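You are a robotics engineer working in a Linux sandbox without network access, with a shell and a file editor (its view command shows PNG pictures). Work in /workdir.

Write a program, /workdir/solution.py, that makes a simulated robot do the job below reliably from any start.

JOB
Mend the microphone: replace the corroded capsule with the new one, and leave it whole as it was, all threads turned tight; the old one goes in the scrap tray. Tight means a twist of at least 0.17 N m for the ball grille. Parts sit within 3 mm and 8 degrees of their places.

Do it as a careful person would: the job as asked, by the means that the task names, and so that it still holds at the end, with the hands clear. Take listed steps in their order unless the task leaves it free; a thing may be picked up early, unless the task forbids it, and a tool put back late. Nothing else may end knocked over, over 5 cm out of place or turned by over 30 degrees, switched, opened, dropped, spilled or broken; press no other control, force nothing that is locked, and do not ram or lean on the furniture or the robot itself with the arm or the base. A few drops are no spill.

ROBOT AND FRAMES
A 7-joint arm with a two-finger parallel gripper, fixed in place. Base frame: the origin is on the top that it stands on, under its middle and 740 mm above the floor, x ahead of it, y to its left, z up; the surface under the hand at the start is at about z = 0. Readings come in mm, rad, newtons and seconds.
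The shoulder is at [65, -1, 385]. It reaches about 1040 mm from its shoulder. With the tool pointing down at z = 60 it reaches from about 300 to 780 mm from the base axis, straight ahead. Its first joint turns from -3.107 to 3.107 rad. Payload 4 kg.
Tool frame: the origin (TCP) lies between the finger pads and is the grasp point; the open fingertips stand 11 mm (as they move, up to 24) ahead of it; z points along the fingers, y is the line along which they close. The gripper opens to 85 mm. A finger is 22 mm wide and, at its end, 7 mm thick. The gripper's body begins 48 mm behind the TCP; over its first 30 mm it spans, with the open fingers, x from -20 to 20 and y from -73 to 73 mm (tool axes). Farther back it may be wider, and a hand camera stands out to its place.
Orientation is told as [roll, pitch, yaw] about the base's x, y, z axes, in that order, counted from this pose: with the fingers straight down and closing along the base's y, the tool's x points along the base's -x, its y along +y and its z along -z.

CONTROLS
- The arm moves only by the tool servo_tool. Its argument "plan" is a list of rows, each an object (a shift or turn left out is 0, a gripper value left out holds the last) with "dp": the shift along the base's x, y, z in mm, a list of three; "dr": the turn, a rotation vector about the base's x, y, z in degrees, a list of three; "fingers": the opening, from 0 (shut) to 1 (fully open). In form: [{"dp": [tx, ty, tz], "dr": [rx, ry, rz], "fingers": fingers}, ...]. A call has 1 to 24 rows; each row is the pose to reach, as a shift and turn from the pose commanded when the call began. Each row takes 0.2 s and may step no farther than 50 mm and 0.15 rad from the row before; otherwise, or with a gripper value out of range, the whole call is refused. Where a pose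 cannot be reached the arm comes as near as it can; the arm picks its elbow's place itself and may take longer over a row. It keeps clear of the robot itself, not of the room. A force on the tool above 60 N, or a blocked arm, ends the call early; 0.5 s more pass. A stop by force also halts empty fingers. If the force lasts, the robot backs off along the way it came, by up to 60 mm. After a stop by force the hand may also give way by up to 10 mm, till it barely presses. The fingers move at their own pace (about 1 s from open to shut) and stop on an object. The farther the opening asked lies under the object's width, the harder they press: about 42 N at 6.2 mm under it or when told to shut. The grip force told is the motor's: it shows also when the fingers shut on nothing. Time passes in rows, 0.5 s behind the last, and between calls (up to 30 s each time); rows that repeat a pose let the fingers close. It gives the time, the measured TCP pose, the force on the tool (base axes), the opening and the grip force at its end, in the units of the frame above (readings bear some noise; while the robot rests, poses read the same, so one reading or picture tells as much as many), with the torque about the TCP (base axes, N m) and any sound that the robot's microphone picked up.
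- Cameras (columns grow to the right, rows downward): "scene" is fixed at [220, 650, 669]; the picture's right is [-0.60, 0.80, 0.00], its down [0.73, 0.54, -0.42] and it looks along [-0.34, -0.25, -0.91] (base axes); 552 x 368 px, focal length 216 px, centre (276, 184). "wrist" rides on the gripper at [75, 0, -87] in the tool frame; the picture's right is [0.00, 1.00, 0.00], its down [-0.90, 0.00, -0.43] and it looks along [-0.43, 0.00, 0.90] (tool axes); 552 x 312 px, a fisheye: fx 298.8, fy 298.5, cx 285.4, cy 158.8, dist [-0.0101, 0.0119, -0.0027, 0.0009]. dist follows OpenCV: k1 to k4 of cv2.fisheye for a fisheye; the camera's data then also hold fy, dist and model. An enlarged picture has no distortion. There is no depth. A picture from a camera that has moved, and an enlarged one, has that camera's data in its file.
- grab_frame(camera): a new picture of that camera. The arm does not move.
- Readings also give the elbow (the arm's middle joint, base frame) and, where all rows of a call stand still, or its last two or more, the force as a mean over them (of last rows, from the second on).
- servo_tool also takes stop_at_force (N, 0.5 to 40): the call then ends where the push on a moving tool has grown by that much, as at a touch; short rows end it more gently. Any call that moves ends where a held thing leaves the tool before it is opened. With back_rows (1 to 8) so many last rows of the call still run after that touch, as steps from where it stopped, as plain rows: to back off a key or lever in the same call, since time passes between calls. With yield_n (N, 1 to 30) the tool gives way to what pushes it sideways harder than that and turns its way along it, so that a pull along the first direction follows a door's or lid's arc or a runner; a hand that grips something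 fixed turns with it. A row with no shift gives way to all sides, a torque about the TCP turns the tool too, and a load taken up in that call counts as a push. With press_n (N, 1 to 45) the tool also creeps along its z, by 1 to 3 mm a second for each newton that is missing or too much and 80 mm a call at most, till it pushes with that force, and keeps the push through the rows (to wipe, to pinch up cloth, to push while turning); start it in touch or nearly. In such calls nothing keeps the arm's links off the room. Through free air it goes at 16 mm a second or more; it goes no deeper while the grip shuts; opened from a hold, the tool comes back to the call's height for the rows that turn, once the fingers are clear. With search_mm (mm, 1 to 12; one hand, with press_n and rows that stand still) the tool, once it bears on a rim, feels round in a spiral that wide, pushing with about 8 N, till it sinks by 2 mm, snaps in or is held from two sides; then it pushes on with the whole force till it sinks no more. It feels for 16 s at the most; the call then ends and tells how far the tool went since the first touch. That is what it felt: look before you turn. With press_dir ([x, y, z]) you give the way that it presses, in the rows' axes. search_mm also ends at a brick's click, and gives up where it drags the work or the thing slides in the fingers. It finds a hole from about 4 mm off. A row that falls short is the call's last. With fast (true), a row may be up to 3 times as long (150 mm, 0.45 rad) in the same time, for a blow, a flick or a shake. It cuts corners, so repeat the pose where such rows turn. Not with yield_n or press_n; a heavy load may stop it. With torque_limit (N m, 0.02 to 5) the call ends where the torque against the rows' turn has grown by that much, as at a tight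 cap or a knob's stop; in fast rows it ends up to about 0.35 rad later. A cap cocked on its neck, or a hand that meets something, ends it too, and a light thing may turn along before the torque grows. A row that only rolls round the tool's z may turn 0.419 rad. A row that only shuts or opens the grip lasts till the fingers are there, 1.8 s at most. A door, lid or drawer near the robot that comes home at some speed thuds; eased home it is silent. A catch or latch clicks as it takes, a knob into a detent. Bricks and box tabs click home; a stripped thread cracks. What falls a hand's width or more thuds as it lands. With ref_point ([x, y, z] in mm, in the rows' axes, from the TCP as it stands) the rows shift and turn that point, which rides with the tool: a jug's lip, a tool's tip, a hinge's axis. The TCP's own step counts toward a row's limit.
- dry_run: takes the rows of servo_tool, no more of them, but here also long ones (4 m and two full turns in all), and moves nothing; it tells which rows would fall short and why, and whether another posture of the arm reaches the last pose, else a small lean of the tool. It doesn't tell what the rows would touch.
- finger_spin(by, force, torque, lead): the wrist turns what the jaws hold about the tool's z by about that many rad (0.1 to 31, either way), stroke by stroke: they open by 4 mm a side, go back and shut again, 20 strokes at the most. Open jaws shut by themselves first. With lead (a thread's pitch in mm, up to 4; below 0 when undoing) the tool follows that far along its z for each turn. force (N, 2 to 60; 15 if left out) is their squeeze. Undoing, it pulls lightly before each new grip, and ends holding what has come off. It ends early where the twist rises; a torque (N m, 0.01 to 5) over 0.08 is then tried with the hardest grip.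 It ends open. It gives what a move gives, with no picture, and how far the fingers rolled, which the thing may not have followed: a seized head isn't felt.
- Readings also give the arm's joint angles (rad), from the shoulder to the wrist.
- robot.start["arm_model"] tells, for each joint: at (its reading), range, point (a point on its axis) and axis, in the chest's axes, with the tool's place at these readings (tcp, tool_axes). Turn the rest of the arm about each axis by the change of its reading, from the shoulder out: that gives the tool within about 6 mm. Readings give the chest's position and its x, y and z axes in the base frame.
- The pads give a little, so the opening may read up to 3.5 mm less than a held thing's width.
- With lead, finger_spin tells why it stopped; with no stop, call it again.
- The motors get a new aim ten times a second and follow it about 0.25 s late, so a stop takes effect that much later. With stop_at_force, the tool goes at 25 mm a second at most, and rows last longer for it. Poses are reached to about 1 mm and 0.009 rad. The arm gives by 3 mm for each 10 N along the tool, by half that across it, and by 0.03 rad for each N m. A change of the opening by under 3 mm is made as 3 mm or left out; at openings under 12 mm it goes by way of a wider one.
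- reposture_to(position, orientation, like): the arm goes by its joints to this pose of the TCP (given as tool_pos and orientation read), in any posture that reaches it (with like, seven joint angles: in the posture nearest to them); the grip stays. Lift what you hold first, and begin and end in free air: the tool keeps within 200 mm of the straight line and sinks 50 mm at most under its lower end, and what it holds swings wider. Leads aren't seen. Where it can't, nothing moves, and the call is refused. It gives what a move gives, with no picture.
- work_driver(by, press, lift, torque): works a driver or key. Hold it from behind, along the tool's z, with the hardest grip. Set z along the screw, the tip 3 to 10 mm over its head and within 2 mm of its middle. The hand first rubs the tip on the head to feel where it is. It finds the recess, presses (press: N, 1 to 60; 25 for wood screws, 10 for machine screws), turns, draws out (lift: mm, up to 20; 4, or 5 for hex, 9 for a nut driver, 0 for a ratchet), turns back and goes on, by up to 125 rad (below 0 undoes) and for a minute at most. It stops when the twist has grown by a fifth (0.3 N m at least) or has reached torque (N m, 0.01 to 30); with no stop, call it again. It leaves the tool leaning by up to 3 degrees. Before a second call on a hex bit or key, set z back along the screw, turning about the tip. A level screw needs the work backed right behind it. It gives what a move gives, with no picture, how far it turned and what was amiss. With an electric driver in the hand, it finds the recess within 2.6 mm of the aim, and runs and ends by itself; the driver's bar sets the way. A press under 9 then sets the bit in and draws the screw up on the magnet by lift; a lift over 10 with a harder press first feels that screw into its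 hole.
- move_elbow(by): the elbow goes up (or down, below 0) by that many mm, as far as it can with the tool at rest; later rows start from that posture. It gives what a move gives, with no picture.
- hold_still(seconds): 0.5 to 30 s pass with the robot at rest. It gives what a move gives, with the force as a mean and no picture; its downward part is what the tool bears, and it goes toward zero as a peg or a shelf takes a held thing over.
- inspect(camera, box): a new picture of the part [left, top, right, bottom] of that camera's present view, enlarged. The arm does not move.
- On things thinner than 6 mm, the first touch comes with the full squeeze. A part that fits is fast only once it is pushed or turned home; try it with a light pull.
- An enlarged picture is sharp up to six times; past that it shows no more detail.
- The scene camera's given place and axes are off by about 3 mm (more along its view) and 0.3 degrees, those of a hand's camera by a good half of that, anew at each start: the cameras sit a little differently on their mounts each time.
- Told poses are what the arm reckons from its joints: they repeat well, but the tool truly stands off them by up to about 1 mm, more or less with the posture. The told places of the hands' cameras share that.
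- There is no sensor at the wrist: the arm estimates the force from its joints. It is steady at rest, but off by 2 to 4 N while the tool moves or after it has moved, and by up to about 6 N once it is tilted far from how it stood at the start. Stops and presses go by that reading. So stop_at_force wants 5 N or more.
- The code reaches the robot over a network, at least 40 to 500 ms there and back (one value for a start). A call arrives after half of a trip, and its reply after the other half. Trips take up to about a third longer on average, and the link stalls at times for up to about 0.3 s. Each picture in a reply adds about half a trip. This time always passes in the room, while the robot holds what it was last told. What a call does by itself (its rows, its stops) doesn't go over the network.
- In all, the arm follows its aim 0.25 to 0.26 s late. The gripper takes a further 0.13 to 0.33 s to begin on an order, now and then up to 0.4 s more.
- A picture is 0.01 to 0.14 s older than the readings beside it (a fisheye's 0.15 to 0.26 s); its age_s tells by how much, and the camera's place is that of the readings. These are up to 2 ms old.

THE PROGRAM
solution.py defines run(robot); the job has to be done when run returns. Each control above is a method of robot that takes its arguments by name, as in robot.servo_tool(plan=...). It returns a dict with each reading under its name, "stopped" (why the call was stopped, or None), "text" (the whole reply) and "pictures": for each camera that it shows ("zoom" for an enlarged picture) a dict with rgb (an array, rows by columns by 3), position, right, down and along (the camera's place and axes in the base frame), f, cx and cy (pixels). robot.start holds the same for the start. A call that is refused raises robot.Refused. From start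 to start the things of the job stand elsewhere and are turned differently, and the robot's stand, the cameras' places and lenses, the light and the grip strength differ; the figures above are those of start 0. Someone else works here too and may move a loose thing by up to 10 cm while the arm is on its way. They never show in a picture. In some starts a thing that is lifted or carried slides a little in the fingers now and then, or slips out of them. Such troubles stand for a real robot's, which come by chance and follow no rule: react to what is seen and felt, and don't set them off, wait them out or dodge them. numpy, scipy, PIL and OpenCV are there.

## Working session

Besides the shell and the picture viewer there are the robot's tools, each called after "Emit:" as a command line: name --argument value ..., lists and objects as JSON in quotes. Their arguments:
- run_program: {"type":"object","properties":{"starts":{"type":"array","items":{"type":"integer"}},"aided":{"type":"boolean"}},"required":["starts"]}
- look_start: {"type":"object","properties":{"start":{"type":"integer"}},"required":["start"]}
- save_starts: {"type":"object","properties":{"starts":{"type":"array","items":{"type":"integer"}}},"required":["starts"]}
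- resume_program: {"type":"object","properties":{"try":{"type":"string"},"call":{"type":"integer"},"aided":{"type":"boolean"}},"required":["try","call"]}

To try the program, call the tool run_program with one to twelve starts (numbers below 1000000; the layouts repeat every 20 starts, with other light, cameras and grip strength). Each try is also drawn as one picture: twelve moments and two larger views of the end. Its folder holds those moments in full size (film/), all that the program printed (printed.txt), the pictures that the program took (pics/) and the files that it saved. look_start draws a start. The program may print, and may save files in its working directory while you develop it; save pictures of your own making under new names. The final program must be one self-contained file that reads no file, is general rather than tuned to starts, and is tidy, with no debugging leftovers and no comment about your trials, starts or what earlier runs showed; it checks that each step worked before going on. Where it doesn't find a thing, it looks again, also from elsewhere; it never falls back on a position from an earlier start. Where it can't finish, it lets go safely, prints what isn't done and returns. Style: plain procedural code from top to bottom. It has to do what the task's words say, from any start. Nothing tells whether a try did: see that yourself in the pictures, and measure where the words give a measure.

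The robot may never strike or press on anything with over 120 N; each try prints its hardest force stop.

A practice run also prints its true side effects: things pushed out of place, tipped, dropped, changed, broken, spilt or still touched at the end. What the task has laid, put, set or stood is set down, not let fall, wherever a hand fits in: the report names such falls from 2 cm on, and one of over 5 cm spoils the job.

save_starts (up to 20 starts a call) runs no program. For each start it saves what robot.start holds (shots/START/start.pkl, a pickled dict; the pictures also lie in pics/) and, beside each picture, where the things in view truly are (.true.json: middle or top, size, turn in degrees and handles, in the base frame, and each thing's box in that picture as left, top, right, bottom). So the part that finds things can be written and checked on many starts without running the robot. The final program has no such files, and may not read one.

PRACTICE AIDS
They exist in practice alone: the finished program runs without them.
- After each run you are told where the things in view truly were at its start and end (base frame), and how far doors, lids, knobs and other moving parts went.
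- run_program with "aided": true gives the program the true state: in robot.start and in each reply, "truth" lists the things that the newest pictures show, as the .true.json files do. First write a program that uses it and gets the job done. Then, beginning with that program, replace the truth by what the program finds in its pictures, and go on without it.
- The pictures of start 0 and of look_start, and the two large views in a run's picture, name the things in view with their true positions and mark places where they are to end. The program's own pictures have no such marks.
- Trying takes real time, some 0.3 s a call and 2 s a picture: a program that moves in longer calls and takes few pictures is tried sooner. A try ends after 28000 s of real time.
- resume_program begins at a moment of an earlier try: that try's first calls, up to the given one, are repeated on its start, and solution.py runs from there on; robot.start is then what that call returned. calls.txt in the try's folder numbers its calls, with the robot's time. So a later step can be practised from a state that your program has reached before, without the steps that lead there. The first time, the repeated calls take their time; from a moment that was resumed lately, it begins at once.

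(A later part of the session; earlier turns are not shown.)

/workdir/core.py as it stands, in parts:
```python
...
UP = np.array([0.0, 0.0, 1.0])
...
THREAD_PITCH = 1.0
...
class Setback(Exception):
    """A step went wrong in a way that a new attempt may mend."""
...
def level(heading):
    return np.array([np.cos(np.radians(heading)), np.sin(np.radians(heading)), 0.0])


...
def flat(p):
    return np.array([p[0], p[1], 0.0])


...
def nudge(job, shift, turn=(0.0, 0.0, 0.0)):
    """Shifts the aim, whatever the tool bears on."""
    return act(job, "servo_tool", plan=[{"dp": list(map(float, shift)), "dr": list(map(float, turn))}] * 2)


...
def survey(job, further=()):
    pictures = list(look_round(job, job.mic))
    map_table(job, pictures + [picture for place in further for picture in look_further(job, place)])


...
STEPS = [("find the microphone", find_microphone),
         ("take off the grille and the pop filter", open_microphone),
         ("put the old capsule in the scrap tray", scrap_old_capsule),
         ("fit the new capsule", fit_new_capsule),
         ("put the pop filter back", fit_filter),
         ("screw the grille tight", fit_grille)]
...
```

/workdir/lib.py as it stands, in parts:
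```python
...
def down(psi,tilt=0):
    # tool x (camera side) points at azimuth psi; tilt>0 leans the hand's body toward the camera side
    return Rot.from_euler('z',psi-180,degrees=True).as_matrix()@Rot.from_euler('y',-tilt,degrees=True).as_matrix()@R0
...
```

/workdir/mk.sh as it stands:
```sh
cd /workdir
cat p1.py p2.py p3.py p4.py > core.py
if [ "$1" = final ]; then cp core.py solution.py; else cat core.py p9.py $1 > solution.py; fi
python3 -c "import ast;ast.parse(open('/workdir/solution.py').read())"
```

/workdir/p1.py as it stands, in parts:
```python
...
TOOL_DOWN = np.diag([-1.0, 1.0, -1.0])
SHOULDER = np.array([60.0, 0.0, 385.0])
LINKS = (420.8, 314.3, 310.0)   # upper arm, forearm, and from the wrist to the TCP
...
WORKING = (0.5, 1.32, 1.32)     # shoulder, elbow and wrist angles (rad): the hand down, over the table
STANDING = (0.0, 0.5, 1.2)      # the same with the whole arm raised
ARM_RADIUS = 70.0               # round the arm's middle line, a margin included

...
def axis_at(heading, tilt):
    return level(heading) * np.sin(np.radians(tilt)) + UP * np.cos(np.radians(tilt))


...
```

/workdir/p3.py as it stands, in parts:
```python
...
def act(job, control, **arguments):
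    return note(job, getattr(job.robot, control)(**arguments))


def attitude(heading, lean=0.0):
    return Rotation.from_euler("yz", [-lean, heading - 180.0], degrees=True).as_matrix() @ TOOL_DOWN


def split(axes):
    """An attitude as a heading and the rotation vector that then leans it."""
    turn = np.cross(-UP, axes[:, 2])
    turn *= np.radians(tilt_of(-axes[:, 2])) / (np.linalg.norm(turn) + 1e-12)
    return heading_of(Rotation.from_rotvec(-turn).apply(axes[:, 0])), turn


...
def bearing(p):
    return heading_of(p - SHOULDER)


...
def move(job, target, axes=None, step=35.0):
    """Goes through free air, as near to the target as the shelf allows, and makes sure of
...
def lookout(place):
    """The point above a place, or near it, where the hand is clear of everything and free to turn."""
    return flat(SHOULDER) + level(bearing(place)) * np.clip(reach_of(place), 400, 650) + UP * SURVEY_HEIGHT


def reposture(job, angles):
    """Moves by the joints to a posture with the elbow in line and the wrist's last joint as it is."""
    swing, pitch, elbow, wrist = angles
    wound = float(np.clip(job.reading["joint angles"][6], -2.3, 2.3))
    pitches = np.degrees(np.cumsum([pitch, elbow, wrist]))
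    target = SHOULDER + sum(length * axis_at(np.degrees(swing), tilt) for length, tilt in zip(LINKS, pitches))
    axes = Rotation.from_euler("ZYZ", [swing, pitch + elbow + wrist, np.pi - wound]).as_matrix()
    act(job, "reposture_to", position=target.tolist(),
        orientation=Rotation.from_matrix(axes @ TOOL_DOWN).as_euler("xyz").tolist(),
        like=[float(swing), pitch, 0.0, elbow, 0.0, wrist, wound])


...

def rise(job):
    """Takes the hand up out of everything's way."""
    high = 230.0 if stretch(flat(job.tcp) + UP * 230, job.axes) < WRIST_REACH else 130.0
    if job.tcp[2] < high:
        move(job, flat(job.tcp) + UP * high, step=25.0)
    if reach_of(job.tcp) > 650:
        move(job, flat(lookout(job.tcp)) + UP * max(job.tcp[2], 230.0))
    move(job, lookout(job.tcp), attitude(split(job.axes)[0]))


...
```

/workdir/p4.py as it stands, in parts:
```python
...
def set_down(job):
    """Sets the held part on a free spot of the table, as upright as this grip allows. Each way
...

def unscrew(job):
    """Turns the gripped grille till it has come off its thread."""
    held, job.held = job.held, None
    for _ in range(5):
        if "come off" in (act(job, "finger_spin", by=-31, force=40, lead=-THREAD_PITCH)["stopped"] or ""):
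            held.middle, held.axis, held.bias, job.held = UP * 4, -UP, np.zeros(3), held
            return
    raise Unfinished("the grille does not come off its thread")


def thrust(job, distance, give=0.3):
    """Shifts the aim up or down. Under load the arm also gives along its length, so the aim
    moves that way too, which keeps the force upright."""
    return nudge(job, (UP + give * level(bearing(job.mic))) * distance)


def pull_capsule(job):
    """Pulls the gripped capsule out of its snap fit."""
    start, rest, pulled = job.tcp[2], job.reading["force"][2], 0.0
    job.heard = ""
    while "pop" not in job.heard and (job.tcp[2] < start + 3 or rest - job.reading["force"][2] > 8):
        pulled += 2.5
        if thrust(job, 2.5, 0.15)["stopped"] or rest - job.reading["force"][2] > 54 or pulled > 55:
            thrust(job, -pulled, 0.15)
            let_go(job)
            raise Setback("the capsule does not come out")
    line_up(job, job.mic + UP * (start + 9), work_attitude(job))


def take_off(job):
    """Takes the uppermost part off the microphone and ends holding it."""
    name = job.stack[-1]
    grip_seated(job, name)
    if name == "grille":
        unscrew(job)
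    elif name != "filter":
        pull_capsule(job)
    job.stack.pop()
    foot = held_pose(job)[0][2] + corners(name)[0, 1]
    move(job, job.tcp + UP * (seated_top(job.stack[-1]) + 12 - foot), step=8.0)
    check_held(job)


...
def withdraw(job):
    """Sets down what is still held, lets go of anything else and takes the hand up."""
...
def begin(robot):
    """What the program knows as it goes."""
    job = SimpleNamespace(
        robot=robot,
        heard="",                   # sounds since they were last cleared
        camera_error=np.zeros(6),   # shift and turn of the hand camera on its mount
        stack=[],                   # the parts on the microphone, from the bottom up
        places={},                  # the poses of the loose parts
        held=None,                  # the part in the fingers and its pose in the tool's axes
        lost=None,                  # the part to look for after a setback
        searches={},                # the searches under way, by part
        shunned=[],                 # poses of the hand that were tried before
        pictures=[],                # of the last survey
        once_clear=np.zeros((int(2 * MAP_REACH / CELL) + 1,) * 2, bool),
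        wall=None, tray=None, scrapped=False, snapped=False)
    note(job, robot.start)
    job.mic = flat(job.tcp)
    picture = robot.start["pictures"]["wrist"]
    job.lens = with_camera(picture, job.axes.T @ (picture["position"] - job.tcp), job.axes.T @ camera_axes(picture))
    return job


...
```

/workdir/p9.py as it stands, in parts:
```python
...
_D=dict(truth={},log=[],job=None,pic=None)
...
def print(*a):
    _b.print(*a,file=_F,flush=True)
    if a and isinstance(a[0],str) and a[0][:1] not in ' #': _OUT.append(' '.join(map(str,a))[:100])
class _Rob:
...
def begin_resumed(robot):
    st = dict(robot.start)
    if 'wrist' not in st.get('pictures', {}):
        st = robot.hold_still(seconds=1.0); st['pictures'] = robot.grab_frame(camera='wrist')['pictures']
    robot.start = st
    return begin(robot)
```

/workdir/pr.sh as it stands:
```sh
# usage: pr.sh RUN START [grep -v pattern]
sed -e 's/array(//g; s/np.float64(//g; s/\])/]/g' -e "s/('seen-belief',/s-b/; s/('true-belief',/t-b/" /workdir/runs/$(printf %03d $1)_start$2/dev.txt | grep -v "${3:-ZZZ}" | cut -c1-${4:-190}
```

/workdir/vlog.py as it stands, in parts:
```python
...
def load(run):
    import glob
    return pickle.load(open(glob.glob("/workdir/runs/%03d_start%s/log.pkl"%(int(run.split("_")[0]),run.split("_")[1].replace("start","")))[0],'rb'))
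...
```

```bash
cd /workdir && python3 - <<'EOF'
import re
s=open('p3.py').read()
old=s[s.index('def reposture(job, angles):'):s.index('def rise(job):')]
new='''def reposture(job, swing, angles):
    """Moves by the joints to a posture with the elbow in line and the wrist's last joint as it is."""
    (pitch, elbow, wrist), pitches = angles, np.degrees(np.cumsum(angles))
    wound = float(np.clip(job.reading["joint angles"][6], -2.3, 2.3))
    target = SHOULDER + sum(length * axis_at(swing, tilt) for length, tilt in zip(LINKS, pitches))
    axes = Rotation.from_euler("ZYZ", [np.radians(swing), sum(angles), np.pi - wound]).as_matrix()
    act(job, "reposture_to", position=target.tolist(),
        orientation=Rotation.from_matrix(axes @ TOOL_DOWN).as_euler("xyz").tolist(),
        like=[float(np.radians(swing)), pitch, 0.0, elbow, 0.0, wrist, wound])


def straighten(job, place):
    """Brings the raised, empty hand to the lookout over a place, with the elbow up. Where the
    robot's own mast is in the way, the arm stands up well beside it and swings over it."""
    swing = min(bearing(place), MAST_BEARING - 42)
    try:
        reposture(job, swing, WORKING)
    except job.robot.Refused:
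        if np.degrees(job.reading["joint angles"][0]) > MAST_BEARING:
            reposture(job, MAST_BEARING + 36, STANDING)
        reposture(job, swing, STANDING)
        reposture(job, swing, WORKING)
    move(job, lookout(place), attitude(split(job.axes)[0]))


'''
s=s.replace(old,new); open('p3.py','w').write(s)
s=open('p1.py').read()
s=s.replace("ARM_RADIUS = 70.0 ","MAST_BEARING = 124.0            # of the robot's own mast, from the shoulder\nARM_RADIUS = 70.0 ")
open('p1.py','w').write(s)
EOF
cat > t2.py <<'EOF'

STEPS[:]=STEPS[:1]
ATTEMPTS=6
_rp=reposture
def reposture(job,swing,angles):
    print('  reposture',round(swing),angles,'from',np.array(job.reading['joint angles']).round(2).tolist(),job.tcp)
    _rp(job,swing,angles)
    print('     ->',np.array(job.reading['joint angles']).round(2).tolist())
EOF
sh mk.sh t2.py
```

```text
(no output)
```

Emit:
run_program --starts '[1011,1071,1089,1376,36,1027,1049,1059,1136,1061,1081,1096]' --aided true

```text
start 1011: the program ran to its end; ended at 46 s after 22 calls; force stops 0; side effects: none; picture: runs/049_start1011/film.png
truly, at the start (base frame, mm): new capsule middle [487.0, -47.0, 12.0], turned 83.0 degrees; ball grille middle [368.0, 297.0, 145.0], turned -135.0 degrees; scrap tray top [462.0, 175.0, 4.0], turned -134.0 degrees
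truly, at the end (base frame, mm): new capsule middle [487.0, -47.0, 12.0], turned 83.0 degrees; ball grille middle [368.0, 297.0, 145.0], turned -135.0 degrees; scrap tray top [462.0, 175.0, 4.0], turned -134.0 degrees; scrap tray middle [462.0, 175.0, 11.0], turned -134.0 degrees
The microphone is mended. | cpu 10

start 1071: the program ran to its end; ended at 50 s after 22 calls; force stops 0; side effects: none; picture: runs/049_start1071/film.png
truly, at the start (base frame, mm): new capsule middle [487.0, -47.0, 12.0], turned 83.0 degrees; ball grille middle [368.0, 297.0, 145.0], turned -135.0 degrees; scrap tray top [462.0, 175.0, 4.0], turned -134.0 degrees
truly, at the end (base frame, mm): new capsule middle [487.0, -47.0, 12.0], turned 83.0 degrees; ball grille middle [368.0, 297.0, 145.0], turned -135.0 degrees; scrap tray top [462.0, 175.0, 4.0], turned -134.0 degrees; scrap tray middle [462.0, 175.0, 11.0], turned -134.0 degrees
The microphone is mended. | cpu 11

start 1089: the program ran to its end; ended at 53 s after 25 calls; force stops 0; side effects: none; picture: runs/049_start1089/film.png
truly, at the start (base frame, mm): new capsule middle [191.0, 660.0, 12.0], turned -7.0 degrees; ball grille middle [100.0, 570.0, 145.0], turned -90.0 degrees; scrap tray top [125.0, 826.0, 4.0], turned -122.0 degrees
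truly, at the end (base frame, mm): new capsule middle [191.0, 660.0, 12.0], turned -7.0 degrees; ball grille middle [100.0, 570.0, 145.0], turned -90.0 degrees; scrap tray top [125.0, 826.0, 4.0], turned -122.0 degrees; scrap tray middle [125.0, 826.0, 11.0], turned -122.0 degrees; leaflet middle [483.0, 621.0, 133.0], turned -90.0 degrees
The microphone is mended. | cpu 10

start 1376: the program ran to its end; ended at 56 s after 25 calls; force stops 0; side effects: none; picture: runs/049_start1376/film.png
truly, at the start (base frame, mm): new capsule middle [125.0, 516.0, 12.0], turned 14.0 degrees; ball grille middle [50.0, 570.0, 145.0], turned -90.0 degrees; scrap tray top [177.0, 645.0, 4.0], turned -63.0 degrees
truly, at the end (base frame, mm): new capsule middle [125.0, 516.0, 12.0], turned 14.0 degrees; ball grille middle [50.0, 570.0, 145.0], turned -90.0 degrees; scrap tray top [177.0, 645.0, 4.0], turned -63.0 degrees; scrap tray middle [177.0, 645.0, 11.0], turned -63.0 degrees; leaflet middle [397.0, 461.0, 133.0], turned -90.0 degrees
The microphone is mended. | cpu 10

start 36: the program ran to its end; ended at 60 s after 25 calls; force stops 0; side effects: none; picture: runs/049_start36/film.png
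truly, at the start (base frame, mm): new capsule middle [125.0, 516.0, 12.0], turned 14.0 degrees; ball grille middle [50.0, 570.0, 145.0], turned -90.0 degrees; scrap tray top [177.0, 645.0, 4.0], turned -63.0 degrees
truly, at the end (base frame, mm): new capsule middle [125.0, 516.0, 12.0], turned 14.0 degrees; ball grille middle [50.0, 570.0, 145.0], turned -90.0 degrees; scrap tray top [177.0, 645.0, 4.0], turned -63.0 degrees; scrap tray middle [177.0, 645.0, 11.0], turned -63.0 degrees; leaflet middle [397.0, 461.0, 133.0], turned -90.0 degrees
The microphone is mended. | cpu 9

start 1027: the program ran to its end; ended at 52 s after 22 calls; force stops 0; side effects: none; picture: runs/049_start1027/film.png
truly, at the start (base frame, mm): new capsule middle [126.0, 548.0, 12.0], turned 10.0 degrees; ball grille middle [200.0, 570.0, 145.0], turned -90.0 degrees; scrap tray top [253.0, 424.0, 4.0], turned 43.0 degrees
truly, at the end (base frame, mm): new capsule middle [126.0, 548.0, 12.0], turned 10.0 degrees; ball grille middle [200.0, 570.0, 145.0], turned -90.0 degrees; scrap tray top [253.0, 424.0, 4.0], turned 43.0 degrees; scrap tray middle [253.0, 424.0, 11.0], turned 43.0 degrees; leaflet middle [537.0, 502.0, 133.0], turned -87.0 degrees
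The microphone is mended. | cpu 8

start 1049: the program ran to its end; ended at 42 s after 22 calls; force stops 0; side effects: none; picture: runs/049_start1049/film.png
truly, at the start (base frame, mm): new capsule middle [191.0, 660.0, 12.0], turned -7.0 degrees; ball grille middle [100.0, 570.0, 145.0], turned -90.0 degrees; scrap tray top [125.0, 826.0, 4.0], turned -122.0 degrees
truly, at the end (base frame, mm): new capsule middle [191.0, 660.0, 12.0], turned -7.0 degrees; ball grille middle [100.0, 570.0, 145.0], turned -90.0 degrees; scrap tray top [125.0, 826.0, 4.0], turned -122.0 degrees; scrap tray middle [125.0, 826.0, 11.0], turned -122.0 degrees; leaflet middle [483.0, 621.0, 133.0], turned -90.0 degrees
The microphone is mended. | cpu 10

start 1059: the program ran to its end; ended at 48 s after 22 calls; force stops 0; side effects: none; picture: runs/049_start1059/film.png
truly, at the start (base frame, mm): new capsule middle [145.0, 413.0, 12.0], turned 26.0 degrees; ball grille middle [100.0, 520.0, 145.0], turned -90.0 degrees; scrap tray top [196.0, 541.0, 4.0], turned 99.0 degrees
truly, at the end (base frame, mm): new capsule middle [145.0, 413.0, 12.0], turned 26.0 degrees; ball grille middle [100.0, 520.0, 145.0], turned -90.0 degrees; scrap tray top [196.0, 541.0, 4.0], turned 99.0 degrees; scrap tray middle [196.0, 541.0, 11.0], turned 99.0 degrees; leaflet middle [381.0, 520.0, 133.0], turned -93.0 degrees
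The microphone is mended. | cpu 10

start 1136: the program ran to its end; ended at 50 s after 22 calls; force stops 0; side effects: none; picture: runs/049_start1136/film.png
truly, at the start (base frame, mm): new capsule middle [125.0, 516.0, 12.0], turned 14.0 degrees; ball grille middle [50.0, 570.0, 145.0], turned -90.0 degrees; scrap tray top [177.0, 645.0, 4.0], turned -63.0 degrees
truly, at the end (base frame, mm): new capsule middle [125.0, 516.0, 12.0], turned 14.0 degrees; ball grille middle [50.0, 570.0, 145.0], turned -90.0 degrees; scrap tray top [177.0, 645.0, 4.0], turned -63.0 degrees; scrap tray middle [177.0, 645.0, 11.0], turned -63.0 degrees; leaflet middle [397.0, 461.0, 133.0], turned -90.0 degrees
The microphone is mended. | cpu 9

start 1061: the program ran to its end; ended at 41 s after 22 calls; force stops 0; side effects: none; picture: runs/049_start1061/film.png
truly, at the start (base frame, mm): new capsule middle [698.0, 198.0, 12.0], turned 115.0 degrees; ball grille middle [580.0, 0.0, 145.0], turned 0.0 degrees; scrap tray top [487.0, 170.0, 4.0], turned -155.0 degrees
truly, at the end (base frame, mm): new capsule middle [698.0, 198.0, 12.0], turned 115.0 degrees; ball grille middle [580.0, 0.0, 145.0], turned 0.0 degrees; scrap tray top [487.0, 170.0, 4.0], turned -155.0 degrees; scrap tray middle [487.0, 170.0, 11.0], turned -155.0 degrees; leaflet middle [598.0, 353.0, 133.0], turned -1.0 degrees
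The microphone is mended. | cpu 8

start 1081: the program ran to its end; ended at 42 s after 22 calls; force stops 0; side effects: none; picture: runs/049_start1081/film.png
truly, at the start (base frame, mm): new capsule middle [698.0, 198.0, 12.0], turned 115.0 degrees; ball grille middle [580.0, 0.0, 145.0], turned 0.0 degrees; scrap tray top [487.0, 170.0, 4.0], turned -155.0 degrees; parts bin middle [20.0, 400.0, 63.0], turned 3.0 degrees; leaflet middle [598.0, 353.0, 133.0], turned -1.0 degrees; scrap tray middle [487.0, 170.0, 11.0], turned -155.0 degrees
truly, at the end (base frame, mm): new capsule middle [698.0, 198.0, 12.0], turned 115.0 degrees; ball grille middle [580.0, 0.0, 145.0], turned 0.0 degrees; scrap tray top [487.0, 170.0, 4.0], turned -155.0 degrees; scrap tray middle [487.0, 170.0, 11.0], turned -155.0 degrees
The microphone is mended. | cpu 6

start 1096: the program ran to its end; ended at 41 s after 22 calls; force stops 0; side effects: none; picture: runs/049_start1096/film.png
truly, at the start (base frame, mm): new capsule middle [125.0, 516.0, 12.0], turned 14.0 degrees; ball grille middle [50.0, 570.0, 145.0], turned -90.0 degrees; scrap tray top [177.0, 645.0, 4.0], turned -63.0 degrees
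truly, at the end (base frame, mm): new capsule middle [125.0, 516.0, 12.0], turned 14.0 degrees; ball grille middle [50.0, 570.0, 145.0], turned -90.0 degrees; scrap tray top [177.0, 645.0, 4.0], turned -63.0 degrees; scrap tray middle [177.0, 645.0, 11.0], turned -63.0 degrees; leaflet middle [397.0, 461.0, 133.0], turned -90.0 degrees
The microphone is mended. | cpu 10
```

```bash
cd /workdir && for s in 1011 1071 1089 1376 36 1027 1049 1059 1136 1061 1081 1096; do echo == $s; sh pr.sh 49 $s 'mended\|cpu\|tray\|#.* reposture_to  |' 170; done
```

```text
== 1011
  reposture 44 (0.5, 1.32, 1.32) from [-2.32, -0.78, -1.34, 1.54, -0.78, 1.76, -2.24] [456.8 -10.4 422.6]
   #1 t6 reposture_to the arm was blocked; the commanded pose is now the measured one |   [431.1, 59.8, 465.5] [0.4, -0.1, -0.7] 85.3
     -> [-0.4, 0.19, -0.32, 1.53, -0.3, 1.49, -2.35]
   calib [365.9 297.4   0. ] [ 1.2  1.2 -1.1] [-0.2 -0.2  0.6] 9
   cand new capsule [([486.0, -43.0, 12.0], -90, 90)]
#20 t36 withdraw [] q [ 1.2  0.7  0.6  1.7 -0.5  0.9 -2. ]
== 1071
  reposture 43 (0.5, 1.32, 1.32) from [-2.33, -0.68, -1.33, 1.64, -0.67, 1.66, -2.15] [416.  -55.2 422.9]
     -> [0.75, 0.5, -0.01, 1.32, 0.0, 1.32, -2.15]
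   calib [367.  297.1   0. ] [ 0.5  0.  -0.2] [-0.2 -0.1 -0. ] 9
   cand new capsule [([487.0, -48.0, 12.0], -90, 90), ([347.0, 317.0, 18.0], 0, 0), ([157.0, 92.0, 12.0], -150, 90)]
#20 t39 withdraw [] q [ 1.1  0.6  0.4  1.7 -0.3  0.8 -2.2]
== 1089
  reposture 82 (0.5, 1.32, 1.32) from [2.52, 0.28, 0.38, 1.65, -0.11, 1.23, 1.02] [-192.4  323.3  373.3]
   REFUSED reposture_to it found no way there; nothing moved
  reposture 160 (0.0, 0.5, 1.2) from [2.52, 0.28, 0.38, 1.65, -0.11, 1.23, 1.02] [-192.4  323.3  373.3]
     -> [2.65, 0.0, -0.14, 0.5, 0.0, 1.2, 1.02]
  reposture 82 (0.0, 0.5, 1.2) from [2.65, 0.0, -0.14, 0.5, 0.0, 1.2, 1.02] [-370.3  156.2 1041.6]
     -> [1.78, -0.01, 0.35, 0.52, 0.01, 1.2, 1.02]
  reposture 82 (0.5, 1.32, 1.32) from [1.78, -0.01, 0.35, 0.52, 0.01, 1.2, 1.02] [ 124.1  453.1 1041.8]
     -> [1.43, 0.5, 0.0, 1.33, -0.0, 1.31, 1.03]
   calib [ 99.9 569.1   0. ] [-0.9  0.3 -0.6] [-0.3 -0.1 -0. ] 9
   cand new capsule [([190.0, 654.0, 12.0], 180, 90), ([80.0, 279.0, 12.0], -150, 90)]
#23 t42 withdraw [] q [ 1.2  0.9 -0.5  1.1  0.4  1.2  2.2]
== 1376
  reposture 82 (0.5, 1.32, 1.32) from [2.34, 0.25, 0.06, 1.52, -0.01, 1.37, 0.86] [-215.7  308.1  419. ]
   REFUSED reposture_to it found no way there; nothing moved
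  reposture 160 (0.0, 0.5, 1.2) from [2.34, 0.25, 0.06, 1.52, -0.01, 1.37, 0.86] [-215.7  308.1  419. ]
     -> [2.49, 0.01, -0.32, 0.48, 0.01, 1.21, 0.86]
  reposture 82 (0.0, 0.5, 1.2) from [2.49, 0.01, -0.32, 0.48, 0.01, 1.21, 0.86] [-370.2  156.6 1041.6]
     -> [1.62, -0.01, 0.2, 0.52, -0.01, 1.19, 0.86]
  reposture 82 (0.5, 1.32, 1.32) from [1.62, -0.01, 0.2, 0.52, -0.01, 1.19, 0.86] [ 124.4  453.2 1041.1]
     -> [1.44, 0.5, 0.03, 1.32, -0.01, 1.32, 0.87]
   calib [ 49.8 569.8   0. ] [-0.5 -1.4  0.6] [-0.2 -0.1  0. ] 9
   cand new capsule [([125.0, 515.0, 12.0], 180, 90), ([20.0, 570.0, 18.0], 0, 0), ([60.0, 280.0, 12.0], -120, 90)]
#23 t45 withdraw [] q [ 1.3  1.  -0.5  1.1  0.5  1.2  2.1]
== 36
  reposture 82 (0.5, 1.32, 1.32) from [2.44, 0.25, 0.28, 1.57, -0.07, 1.32, 0.99] [-191.8  323.7  405.2]
   REFUSED reposture_to it found no way there; nothing moved
  reposture 160 (0.0, 0.5, 1.2) from [2.44, 0.25, 0.28, 1.57, -0.07, 1.32, 0.99] [-191.8  323.7  405.2]
     -> [2.57, 0.0, -0.22, 0.5, -0.01, 1.2, 0.99]
  reposture 82 (0.0, 0.5, 1.2) from [2.57, 0.0, -0.22, 0.5, -0.01, 1.2, 0.99] [-370.5  157.1 1041.2]
     -> [1.7, -0.0, 0.28, 0.5, -0.0, 1.2, 1.0]
  reposture 82 (0.5, 1.32, 1.32) from [1.7, -0.0, 0.28, 0.5, -0.0, 1.2, 1.0] [ 124.5  454.2 1041.2]
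     -> [1.44, 0.5, 0.01, 1.32, -0.0, 1.32, 1.0]
   calib [ 49.2 569.9   0. ] [ 2.3 -1.  -1.2] [-0.2 -0.2  0. ] 9
   cand new capsule [([124.0, 520.0, 12.0], -150, 90), ([19.0, 570.0, 18.0], 0, 0)]
#23 t49 withdraw [] q [ 1.3  1.  -0.5  1.1  0.4  1.2  2.2]
== 1027
  reposture 76 (0.5, 1.32, 1.32) from [1.25, 0.59, -1.42, 1.54, 0.59, 1.51, 0.45] [-143.5  348.   412.2]
     -> [1.31, 0.5, -0.03, 1.32, 0.01, 1.32, 0.45]
   calib [199.  569.7   0. ] [ 3.5 -0.1 -1.4] [-0.1 -0.1 -0.1] 9
   cand new capsule [([124.0, 550.0, 12.0], 180, 90), ([-136.0, 295.0, 12.0], 90, 90), ([-136.0, 330.0, 12.0], 90, 90)]
#20 t42 withdraw [] q [ 1.   1.  -0.6  1.   0.5  1.3  2.1]
== 1049
  reposture 82 (0.5, 1.32, 1.32) from [1.35, 0.38, -1.03, 1.5, 0.32, 1.45, 0.76] [-132.1  352.2  432.5]
     -> [1.42, 0.5, -0.01, 1.32, 0.01, 1.32, 0.75]
   calib [100.4 570.5   0. ] [ 0.5 -1.   0.1] [-0.2 -0.2 -0.1] 9
   cand new capsule [([190.0, 660.0, 12.0], 180, 90), ([70.0, 570.0, 18.0], 0, 0), ([75.0, 275.0, 12.0], -60, 90)]
#20 t32 withdraw [] q [ 1.2  1.  -0.5  1.1  0.5  1.2  2.2]
== 1059
  reposture 82 (0.5, 1.32, 1.32) from [1.7, 0.57, -0.75, 1.39, 0.39, 1.33, 0.68] [-202.5  412.5  358.4]
     -> [1.43, 0.5, 0.01, 1.32, -0.0, 1.32, 0.69]
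   calib [101.2 519.1   0. ] [ 0.1 -1.5  1.4] [-0.3 -0.1  0. ] 9
   cand new capsule [([146.0, 409.0, 12.0], -150, 90), ([71.0, 519.0, 18.0], 0, 0), ([121.0, 824.0, 12.0], -90, 90)]
#20 t37 withdraw [] q [ 1.   0.9 -0.8  1.3  0.7  1.2  1.9]
== 1136
  reposture 82 (0.5, 1.32, 1.32) from [1.63, 0.51, -0.66, 1.32, 0.31, 1.41, 0.86] [-152.8  433.6  396.4]
     -> [1.44, 0.5, 0.02, 1.32, -0.01, 1.32, 0.88]
   calib [ 50.5 570.5   0. ] [ 0.6  0.1 -0.1] [-0.3 -0.2 -0. ] 9
   cand new capsule [([126.0, 515.0, 12.0], -150, 90), ([56.0, 270.0, 12.0], 90, 90), ([-284.0, 285.0, 12.0], 90, 90)]
#20 t39 withdraw [] q [ 1.3  1.  -0.5  1.1  0.5  1.2  2.1]
== 1061
  reposture 0 (0.5, 1.32, 1.32) from [-0.59, 0.46, 0.28, 1.18, -0.12, 1.52, -2.29] [ 421.7 -341.7  435.7]
     -> [0.0, 0.5, 0.0, 1.32, -0.0, 1.32, -2.28]
   calib [579.6  -1.2   0. ] [ 1. -0. -1.] [-0.4 -0.1  0. ] 9
   cand new capsule [([700.0, 199.0, 12.0], -60, 90), ([885.0, -1.0, 12.0], 180, 90), ([865.0, -336.0, 12.0], 180, 90)]
#20 t32 withdraw [] q [ 0.2  0.8  0.2  1.4 -0.2  1.  -2.3]
== 1081
  reposture 0 (0.5, 1.32, 1.32) from [0.91, 0.28, -0.11, 1.8, 0.04, 1.06, 2.11] [270.7 327.6 326.4]
     -> [0.0, 0.5, 0.01, 1.32, -0.01, 1.32, 2.12]
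   calib [578.9  -0.    0. ] [-1.4 -0.4  1.3] [ 0.   0.1 -0. ] 9
   cand new capsule [([699.0, 200.0, 12.0], -60, 90)]
#20 t34 withdraw [] q [-0.2  0.8 -0.2  1.3  0.2  1.   2.3]
== 1096
  reposture 82 (0.5, 1.32, 1.32) from [1.69, 0.45, -0.26, 1.47, 0.12, 1.24, 1.18] [-76.1 452.6 352.6]
     -> [1.4, 0.5, -0.05, 1.32, 0.02, 1.32, 1.16]
   calib [ 50.  570.3   0. ] [-0.5 -1.2  3.2] [-0.2 -0.1 -0.1] 9
   cand new capsule [([125.0, 515.0, 12.0], 180, 90), ([20.0, 570.0, 18.0], 0, 0), ([55.0, 270.0, 12.0], -60, 90)]
#20 t31 withdraw [] q [ 1.3  1.  -0.6  1.1  0.5  1.2  2.1]
```

View /workdir/runs/049_start1011/film.png

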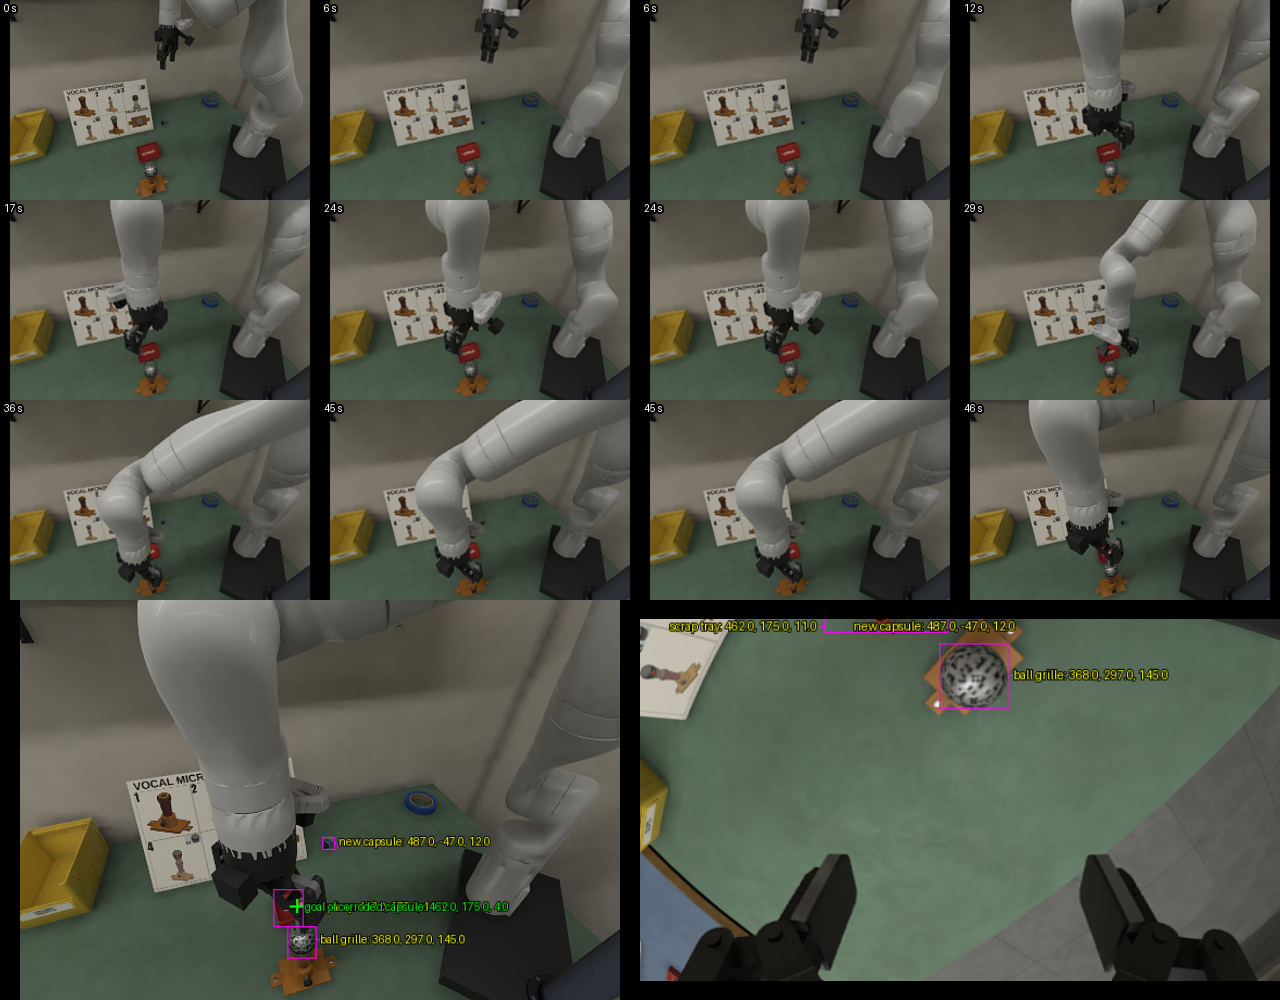

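```bash
cd /workdir && cat > /tmp/path.py <<'EOF'
import sys; sys.path.insert(0,'/workdir')
import pickle,glob,json,numpy as np
from core import *
np.set_printoptions(precision=0,suppress=True,linewidth=200)
def chain(q):
    t=Rotation.from_euler("ZY",q[:2]); e=SHOULDER+t.apply(UP*420.8)
    t=t*Rotation.from_euler("ZY",[-q[2],q[3]]); w=e+t.apply(UP*314.3)
    t=t*Rotation.from_euler("ZYZ",[-q[4],q[5],np.pi-q[6]]); return e,w,w+t.apply(UP*310)
def room(q,mic,n):
    e,w,p=chain(q)
    pts=np.concatenate([np.linspace(a,b,12) for a,b in((SHOULDER,e),(e,w),(w,w+(p-w)*.7))])
    out=(pts-mic)@n+550; slope=140/220
    under=(560+slope*out-pts[:,2])/np.hypot(1,slope)
    return np.minimum(out,np.maximum(out-220,under)).min()
for d in sorted(glob.glob('shots/*'),key=lambda s:(int(s.split('/')[1])%20,int(s.split('/')[1]))):
    s=pickle.load(open(d+'/start.pkl','rb')); n=int(d.split('/')[1])
    g=None
    for f in glob.glob(d+'/pics/*.true.json'):
        t=json.load(open(f)); t=t if isinstance(t,list) else t.get('things',t)
        for x in t:
            if isinstance(x,dict) and x.get('name')=='ball grille': g=x
    mic=flat(g['centre']); turn=[v for k,v in g.items() if 'turn' in k or 'yaw' in k][0]
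    nrm=level(turn-90)
    q0=np.array(s['joint angles']); q1=np.array([np.radians(min(bearing(mic),82)),.5,0,1.32,0,1.32,np.clip(q0[6],-2.3,2.3)])
    r=np.array([room(q0+(q1-q0)*t,mic,nrm) for t in np.linspace(0,1,21)])
    if r.min()<130: print(n,turn,r)
EOF
python3 /tmp/path.py
```

```text
1060 -90.0 [ 80.  86.  93. 100. 108. 117. 125. 135. 145. 155. 166. 177. 189. 201. 214. 227. 241. 255. 269. 284. 300.]
1080 -90.0 [ 36.  41.  47.  54.  62.  71.  80.  90. 101. 113. 126. 140. 155. 170. 186. 204. 221. 240. 259. 279. 300.]
1001 0.0 [ 63.  66.  70.  75.  81.  88.  96. 106. 117. 129. 142. 156. 171. 188. 205. 224. 243. 264. 285. 307. 330.]
1021 0.0 [ 48.  52.  62.  72.  83.  95. 107. 119. 133. 147. 161. 176. 191. 207. 223. 240. 258. 275. 293. 311. 330.]
1041 0.0 [ 63.  75.  87.  99. 111. 123. 136. 149. 162. 175. 189. 202. 216. 230. 244. 258. 272. 287. 301. 315. 330.]
1081 0.0 [ 54.  56.  58.  60.  64.  68.  73.  78.  84.  99. 116. 133. 152. 171. 192. 213. 235. 258. 281. 305. 330.]
22 -135.0 [ 87.  93. 100. 107. 116. 125. 134. 145. 156. 167. 180. 193. 206. 220. 234. 249. 265. 280. 296. 312. 329.]
3 -90.0 [ 96. 103. 109. 116. 124. 132. 140. 149. 158. 168. 178. 188. 199. 210. 222. 234. 246. 259. 272. 286. 300.]
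1083 -90.0 [ 90.  98. 106. 114. 123. 132. 141. 151. 161. 171. 182. 192. 203. 215. 226. 238. 250. 262. 274. 287. 300.]
6 -90.0 [ 98. 108. 118. 129. 140. 151. 162. 174. 186. 198. 211. 224. 237. 250. 264. 278. 292. 306. 320. 335. 349.]
1007 -90.0 [ 99. 109. 119. 130. 140. 151. 163. 175. 187. 199. 212. 224. 237. 251. 264. 278. 292. 306. 320. 335. 349.]
8 -90.0 [ 58.  62.  67.  73.  80.  88.  98. 108. 119. 132. 145. 160. 176. 193. 211. 231. 251. 272. 294. 317. 341.]
1009 -90.0 [ 94. 103. 112. 121. 130. 139. 149. 159. 169. 179. 189. 200. 210. 221. 232. 243. 254. 265. 277. 288. 300.]
1010 -90.0 [104. 107. 111. 115. 120. 127. 134. 142. 151. 161. 173. 185. 198. 212. 227. 243. 261. 279. 298. 318. 338.]
1011 -135.0 [ 42.  78. 104. 125. 140. 154. 163. 167. 167. 164. 160. 150. 140. 134. 135. 144. 163. 191. 228. 275. 329.]
1071 -135.0 [ 38.  66.  88. 105. 116. 123. 130. 133. 134. 134. 132. 126. 120. 118. 124. 136. 158. 188. 227. 274. 329.]
13 -90.0 [ 90.  91.  93.  97. 101. 106. 112. 120. 129. 139. 150. 163. 178. 193. 210. 229. 249. 270. 292. 316. 341.]
1056 -90.0 [ 84.  91.  99. 106. 113. 121. 129. 137. 145. 153. 161. 169. 178. 186. 195. 204. 213. 222. 231. 240. 250.]
1116 -90.0 [129. 133. 138. 143. 147. 152. 158. 163. 169. 174. 180. 187. 193. 199. 206. 213. 220. 227. 234. 242. 250.]
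1236 -90.0 [ 89.  90.  92.  95.  98. 102. 107. 112. 118. 125. 133. 141. 150. 160. 171. 182. 194. 207. 221. 235. 250.]
1316 -90.0 [ 86.  91.  97. 104. 110. 117. 124. 132. 139. 147. 155. 164. 173. 181. 190. 200. 209. 219. 229. 239. 250.]
1396 -90.0 [ 46.  52.  59.  66.  73.  81.  90.  98. 108. 117. 127. 138. 149. 160. 172. 184. 196. 209. 222. 236. 250.]
18 -90.0 [ 72.  80.  89.  99. 109. 120. 132. 144. 157. 170. 184. 199. 213. 229. 245. 261. 278. 295. 313. 331. 349.]
1038 -90.0 [ 81.  86.  92.  99. 107. 116. 125. 136. 147. 159. 172. 186. 201. 217. 234. 251. 269. 288. 308. 328. 349.]
1079 -90.0 [ 54.  60.  66.  73.  81.  89.  99. 108. 119. 130. 143. 155. 169. 183. 198. 213. 229. 246. 263. 281. 300.]
1099 -90.0 [127. 132. 138. 145. 152. 159. 166. 173. 181. 190. 198. 207. 216. 226. 235. 245. 256. 266. 277. 288. 300.]
```

```bash
cd /workdir && python3 - <<'EOF'
s=open('p4.py').read()
old=s[s.index('def unscrew(job):'):s.index('def pull_capsule(job):')]
new='''def thrust(job, distance, give=0.3):
    """Shifts the aim up or down. Under load the arm also gives along its length, so the aim
    moves that way too, which keeps the force upright."""
    return nudge(job, (UP + give * level(bearing(job.mic))) * distance)


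def comes_free(job):
    """Tries the gripped part with a light pull and returns whether it came along."""
    rest = job.reading["force"][2]
    for pulled in np.arange(1.5, 12.1, 1.5):
        if rest - thrust(job, 1.5, 0.15)["force"][2] > 11:
            thrust(job, -pulled, 0.15)
            return False
    return True


def unscrew(job):
    """Turns the gripped grille till it has come off its thread. Once it has been turned it may
    merely lie there, so a light pull then comes first."""
    if job.loosened and comes_free(job):
        return
    held, job.held, job.loosened = job.held, None, True
    for _ in range(5):
        stopped = act(job, "finger_spin", by=-31, force=40, lead=-THREAD_PITCH)["stopped"]
        if stopped:
            break
    if "come off" not in (stopped or ""):
        raise Setback("the grille does not come off its thread")
    held.middle, held.axis, held.bias, job.held = UP * 4, -UP, np.zeros(3), held


'''
s=s.replace(old,new)
s=s.replace("wall=None, tray=None, scrapped=False, snapped=False)","wall=None, tray=None, loosened=False, scrapped=False, snapped=False)")
open('p4.py','w').write(s)
EOF
cat > t1.py <<'EOF'

def run(robot):
    robot=_Rob(robot)
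    job=begin_resumed(robot); _D['job']=job
    job.mic=np.array([199.,569.,0.]); job.loosened=True
    job.stack=["socket", "old capsule", "filter", "grille"]
    move(job,job.tcp+UP*70); survey(job)
    for i in range(2):
        try:
            take_off(job); print('off',job.tcp,job.held); break
        except Setback as e: print('Setback',e); withdraw(job)
    if job.held: set_down(job)
    _b.print(open('dev.txt').read())
EOF
sh mk.sh t1.py
```

```text
(no output)
```

Emit:
resume_program --try "042_start27" --call 62 --aided true

```text
start 27: the program ran to its end; ended at 297 s after 45 calls; force stops 0; side effects: none; picture: runs/050_start27/film.png
truly, at the start (base frame, mm): new capsule middle [126.0, 548.0, 12.0], turned 10.0 degrees; ball grille middle [200.0, 570.0, 145.0], turned -90.0 degrees; scrap tray top [253.0, 424.0, 4.0], turned 43.0 degrees
truly, at the end (base frame, mm): pop filter middle [200.0, 571.0, 143.0], turned -89.0 degrees; new capsule middle [126.0, 548.0, 12.0], turned 10.0 degrees; ball grille middle [331.0, 552.0, 27.0], turned -95.0 degrees; corroded capsule middle [200.0, 570.0, 131.0], turned -90.0 degrees; scrap tray top [253.0, 424.0, 4.0], turned 43.0 degrees; scrap tray middle [253.0, 424.0, 11.0], turned 43.0 degrees; leaflet middle [537.0, 502.0, 133.0], turned -87.0 degrees
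#3 t238 survey [] q [ 1.2  0.8 -0.3  1.2  0.3  1.1  0.1]
   tray [250.7 423.7   0. ]
#14 t256 take_off [] q [ 1.5  0.7  0.3  1.1 -0.2  1.4 -2.2]
   top#18 grille [198.2 567.5 144.4] tilt 0.7 sh 0.96 | true ([200.0, 570.0, 148.0], 0)
   held#34 grille w 51.3 ('seen-belief', array([ 0.4, -0.3,  0.5]), 'turn -0.0') ('true-belief', array([ 3.4, -0.1, -4.2]), 'tilt', 1, 0)
off [199.2 568.6 196.2] namespace(name='grille', middle=array([ 0.1, -0. ,  2.4]), axis=array([-0.,  0., -1.]), width=52.0, bias=array([ 0.4, -0.3,  0.5]))
#34 t284 set_down [] q [ 1.2  0.9 -0.2  1.3  0.2  1.1 -0.1]
   spot [329. 549.   0.] 64 1 7.9
   held#41 grille w 51.3 ('seen-belief', array([ 0.4, -0.4,  0.4]), 'turn -0.0') ('true-belief', array([ 3.1,  0.5, -3.9]), 'tilt', 0, 1)
```

```bash
cd /workdir && sh pr.sh 42 20 | sed -n '80,128p;312,345p' | cut -c1-170; cat vlog.py | head -50
```

```text
   spot [-25. 507.   0.] 144 45 8.1
   held#228 new capsule w 23.6 s-b [ 0.2,  1.1, -0.1], 'turn -0.0') t-b [-0.5, -0.5, -0.1], 'tilt', 0, 0)
#232 t533 pick_up ['new capsule'] q [ 1.8  1.5 -0.7  0.6  1.   1.9  0.3]
   grip new capsule straight (99, 0, 41.8, 2.5, 0.8)) bearing 99
   rest#236 new capsule [-24.1 508.9  18.5] tilt 0.0 sh 0.91 | true ([-24.0, 507.0, 19.0], 0)
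   held#243 new capsule w 23.6 s-b [-1. ,  1.1,  0.4], 'turn -0.0') t-b [-2.8,  1. , -0.2], 'tilt', 0, 0)
#244 t551 bring_over [] q [ 1.3  1.1 -0.8  1.6  1.   0.9 -0.8]
HARNESS drops new capsule [-31. -15. 217.]
   #247 t557 servo_tool  | thud  [69.4, 556.8, 217.1] [0.1, 1.0, -0.1] 38.1
Setback: the new capsule is no longer in the fingers.
#248 t559 withdraw [] q [ 1.1  1.  -0.9  1.3  0.8  1.2 -0.5]
#251 t563 take_stock [] q [ 1.1  0.8 -1.   1.2  0.7  1.5 -0.4]
   seated#254 socket [100.5 572.  124. ] tilt 0.0 sh 1.00 | true None
   top#254 new capsule None | true ([68.0, 491.0, 19.0], 0)
#254 t566 survey [] q [ 1.1  1.  -1.   1.2  0.8  1.3 -0.5]
   tray [191.2 823.3   0. ]
   cand new capsule [([-235.0, 877.0, 12.0], 90, 90), ([-235.0, 292.0, 12.0], 90, 90)]
#263 t585 pick_up ['new capsule'] q [ 1.   1.1 -1.4  1.1  1.   1.7  1.8]
   grip new capsule turn None bearing 109
   grip new capsule any None bearing 109
#263 t585 survey [] q [ 1.   1.1 -1.4  1.1  1.   1.7  1.8]
   tray [192.3 823.7   0. ]
   cand new capsule [([-235.0, 302.0, 12.0], 90, 90), ([-235.0, 872.0, 12.0], 90, 90)]
   grip new capsule turn None bearing 134
   grip new capsule any None bearing 134
   grip new capsule turn None bearing 109
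   grip new capsule any None bearing 109
#271 t604 survey [] q [ 1.3  0.7 -0.5  1.1  0.3  1.4 -2.6]
   room#298 servo_tool 21 room 29 swivel -44 [338.6 555.3 329.8] [ 0.8  1.  -0.9  0.8  0.7  1.6 -0.3]
   room#299 servo_tool 18 room 27 swivel -23 [340.4 554.8 330.4] [ 0.9  0.9 -0.5  0.8  0.3  1.5 -2.5]
   room#301 servo_tool 13 room 30 swivel -36 [338.7 555.1 329.6] [ 0.9  0.9 -0.7  0.8  0.6  1.5 -1.1]
   room#303 servo_tool 13 room 29 swivel -51 [339.4 553.4 330. ] [ 0.8  1.  -1.   0.8  0.8  1.6  0.4]
   room#305 servo_tool 13 room 29 swivel -63 [340.5 555.1 329.8] [ 0.8  1.1 -1.2  0.8  1.   1.7  1.9]
   tray [191.5 823.    0. ]
   cand new capsule [([-235.0, 547.0, 18.0], 0, 0), ([-235.0, 652.0, 18.0], 0, 0), ([-235.0, 437.0, 18.0], 0, 0)]
   grip new capsule straight None bearing 118
   grip new capsule any None bearing 118
   grip new capsule straight None bearing 114
   grip new capsule any None bearing 114
   grip new capsule straight None bearing 124
   grip new capsule any None bearing 124
   grip new capsule turn None bearing 108
   grip new capsule any None bearing 108
   grip new capsule straight None bearing 127
   grip new capsule any (157, -40, 33.8, 2.5, 20.1)) bearing 127
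   rest#320 new capsule None | true ([68.0, 491.0, 19.0], 0)
#320 t729 survey [] q [ 1.6  1.  -0.3  2.2  0.6 -0.5  0.4]
   tray [191.3 823.7   0. ]
   cand new capsule [([-235.0, 812.0, 12.0], 90, 90), ([-125.0, 77.0, 12.0], -120, 90), ([-110.0, 102.0, 12.0], -150, 90)]
#578 t1359 withdraw [] q [ 1.6  0.7  0.2  1.1 -0.1  1.4 -2.3]
#579 t1369 take_stock [] q [ 1.6  0.7  0.2  1.1 -0.1  1.4 -2.3]
   seated#582 socket [100.5 571.9 124. ] tilt 0.0 sh 0.99 | true None
   top#582 new capsule None | true ([68.0, 491.0, 19.0], 0)
#582 t1375 survey [] q [ 1.3  0.8 -0.3  1.2  0.3  1.2 -0.2]
   tray [191.2 823.7   0. ]
   cand new capsule [([-235.0, 867.0, 12.0], -90, 90), ([-235.0, 837.0, 12.0], -90, 90), ([380.0, 497.0, 12.0], 120, 90)]
#591 t1394 pick_up ['new capsule'] q [ 1.1  0.8 -0.9  1.1  0.6  1.5  2. ]
   grip new capsule turn None bearing 109
   grip new capsule any None bearing 109
#591 t1394 survey [] q [ 1.1  0.8 -0.9  1.1  0.6  1.5  2. ]
   tray [191.2 823.3   0. ]
   cand new capsule [([70.0, 497.0, 18.0], 0, 0), ([-235.0, 867.0, 12.0], -90, 90), ([-235.0, 822.0, 12.0], -90, 90)]
   grip new capsule straight None bearing 89
   grip new capsule any (374, -20, 41.8, 2.5, 5.0)) bearing 89
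   rest#604 new capsule [ 68.4 492.3  18.5] tilt 0.0 sh 0.97 | true ([68.0, 491.0, 19.0], 0)
   held#611 new capsule w 23.6 s-b [ 0. ,  1.1, -0.1], 'turn -0.0') t-b [-1.1,  1.7, -0.7], 'tilt', 0, 0)
#612 t1442 set_down [] q [ 1.7  0.9 -0.1  1.7  0.8  0.6 -2.2]
   spot [-25. 567.   0.] 69 -20 6.8
   held#618 new capsule w 23.6 s-b [ 0.1,  1.1, -0.4], 'turn -0.0') t-b [-1.8,  1.3, -0.2], 'tilt', 0, 0)
#622 t1456 pick_up ['new capsule'] q [ 1.7  0.9 -0.2  1.7  1.1  0.4 -1.6]
   grip new capsule straight (128, 0, 41.8, 2.5, 1.1)) bearing 98
   rest#626 new capsule [-24.4 568.2  18.5] tilt 0.0 sh 0.97 | true ([-24.0, 566.0, 19.0], 0)
   held#633 new capsule w 24.0 s-b [-1.1,  1.1,  0.6], 'turn -0.0') t-b [-2.3,  0.7, -0.2], 'tilt', 0, 1)
#634 t1474 bring_over [] q [ 1.3  1.2 -0.8  1.3  0.9  1.  -0.1]
   held#638 new capsule w 23.6 s-b [-0.5,  1. ,  2.7], 'turn -0.0') t-b [-1.9,  0.7,  2.5], 'tilt', 0, 0)
   seated#639 socket [100.4 572.  124. ] tilt 0.0 sh 0.99 | true None
   held#642 new capsule w 23.6 s-b [-0.5,  1. , -0.2], 'turn -0.0') t-b [-2.6,  1.4,  0.1], 'tilt', 0, 0)
   held#648 new capsule w 23.6 s-b [-0.4,  1. , -0.3], 'turn -0.0') t-b [-2.7,  0.8, -0.4], 'tilt', 0, 1)
   sink over 0.6 [ 99.4 573.  154.1] [-1.2, 0.2, 2.6]
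   top#653 new capsule [100.6 572.6 132.8] tilt 0.4 sh 0.97 | true ([100.0, 570.0, 132.0], 0)
#653 t1499 press_capsule [] q [ 1.4  0.8 -0.2  1.3  0.2  1.  -0.1]
   #669 t1520 servo_tool  | snap  [100.2, 571.4, 173.1] [0.4, -1.2, 27.7] 0.0
   top#675 new capsule [100.3 572.  131.2] tilt 0.5 sh 0.96 | true ([100.0, 570.0, 131.0], 0)
import sys,pickle,numpy as np,cv2,importlib
import core as m
def draw(e,size=380,res=None,refit=False):
    pic=m.prepare(dict(e['pic'])); r=e['res'] if not refit else res
    im=pic['rgb'].copy(); h,w=im.shape[:2]; s=size/max(h,w)
    im=cv2.resize(im,None,fx=s,fy=s,interpolation=cv2.INTER_AREA if s<1 else cv2.INTER_CUBIC)
    im=(255*(im/255.)**0.7).astype(np.uint8)
    raw=im.copy()
    if r is not None:
        _,px,_,_=m.drawn(e['name'],pic,r.middle,r.axis)
        for p in px: cv2.circle(im,(int(round((p[0]+.5)*s*4)),int(round((p[1]+.5)*s*4))),4,(255,0,255),-1,cv2.LINE_AA,2)
    out=np.zeros((size,size,3),np.uint8); out[:im.shape[0],:im.shape[1]]=im[:size,:size]
    cv2.putText(out,'#%d %s %s'%(e['n'],e['name'],'' if r is None else '%.2f t%.0f'%(r.share,m.tilt_of(r.axis))),(3,14),0,0.45,(255,255,0),1,cv2.LINE_AA)
    return out
def sheet(ims,cols,out):
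    while len(ims)%cols: ims.append(np.zeros_like(ims[0]))
    cv2.imwrite(out,np.vstack([np.hstack(ims[i:i+cols]) for i in range(0,len(ims),cols)])[...,::-1])
def load(run):
    import glob
    return pickle.load(open(glob.glob("/workdir/runs/%03d_start%s/log.pkl"%(int(run.split("_")[0]),run.split("_")[1].replace("start","")))[0],'rb'))
if __name__=='__main__':
    L=load(sys.argv[1]); ns=[int(a) for a in sys.argv[2:]]
    ims=[draw(e,420) for e in L if e['name']!='map' and (e['n'] in ns if ns else e['n']>20)]
    sheet(ims,min(3,len(ims)) if len(ims)<10 else 4,'/tmp/v.png')
```

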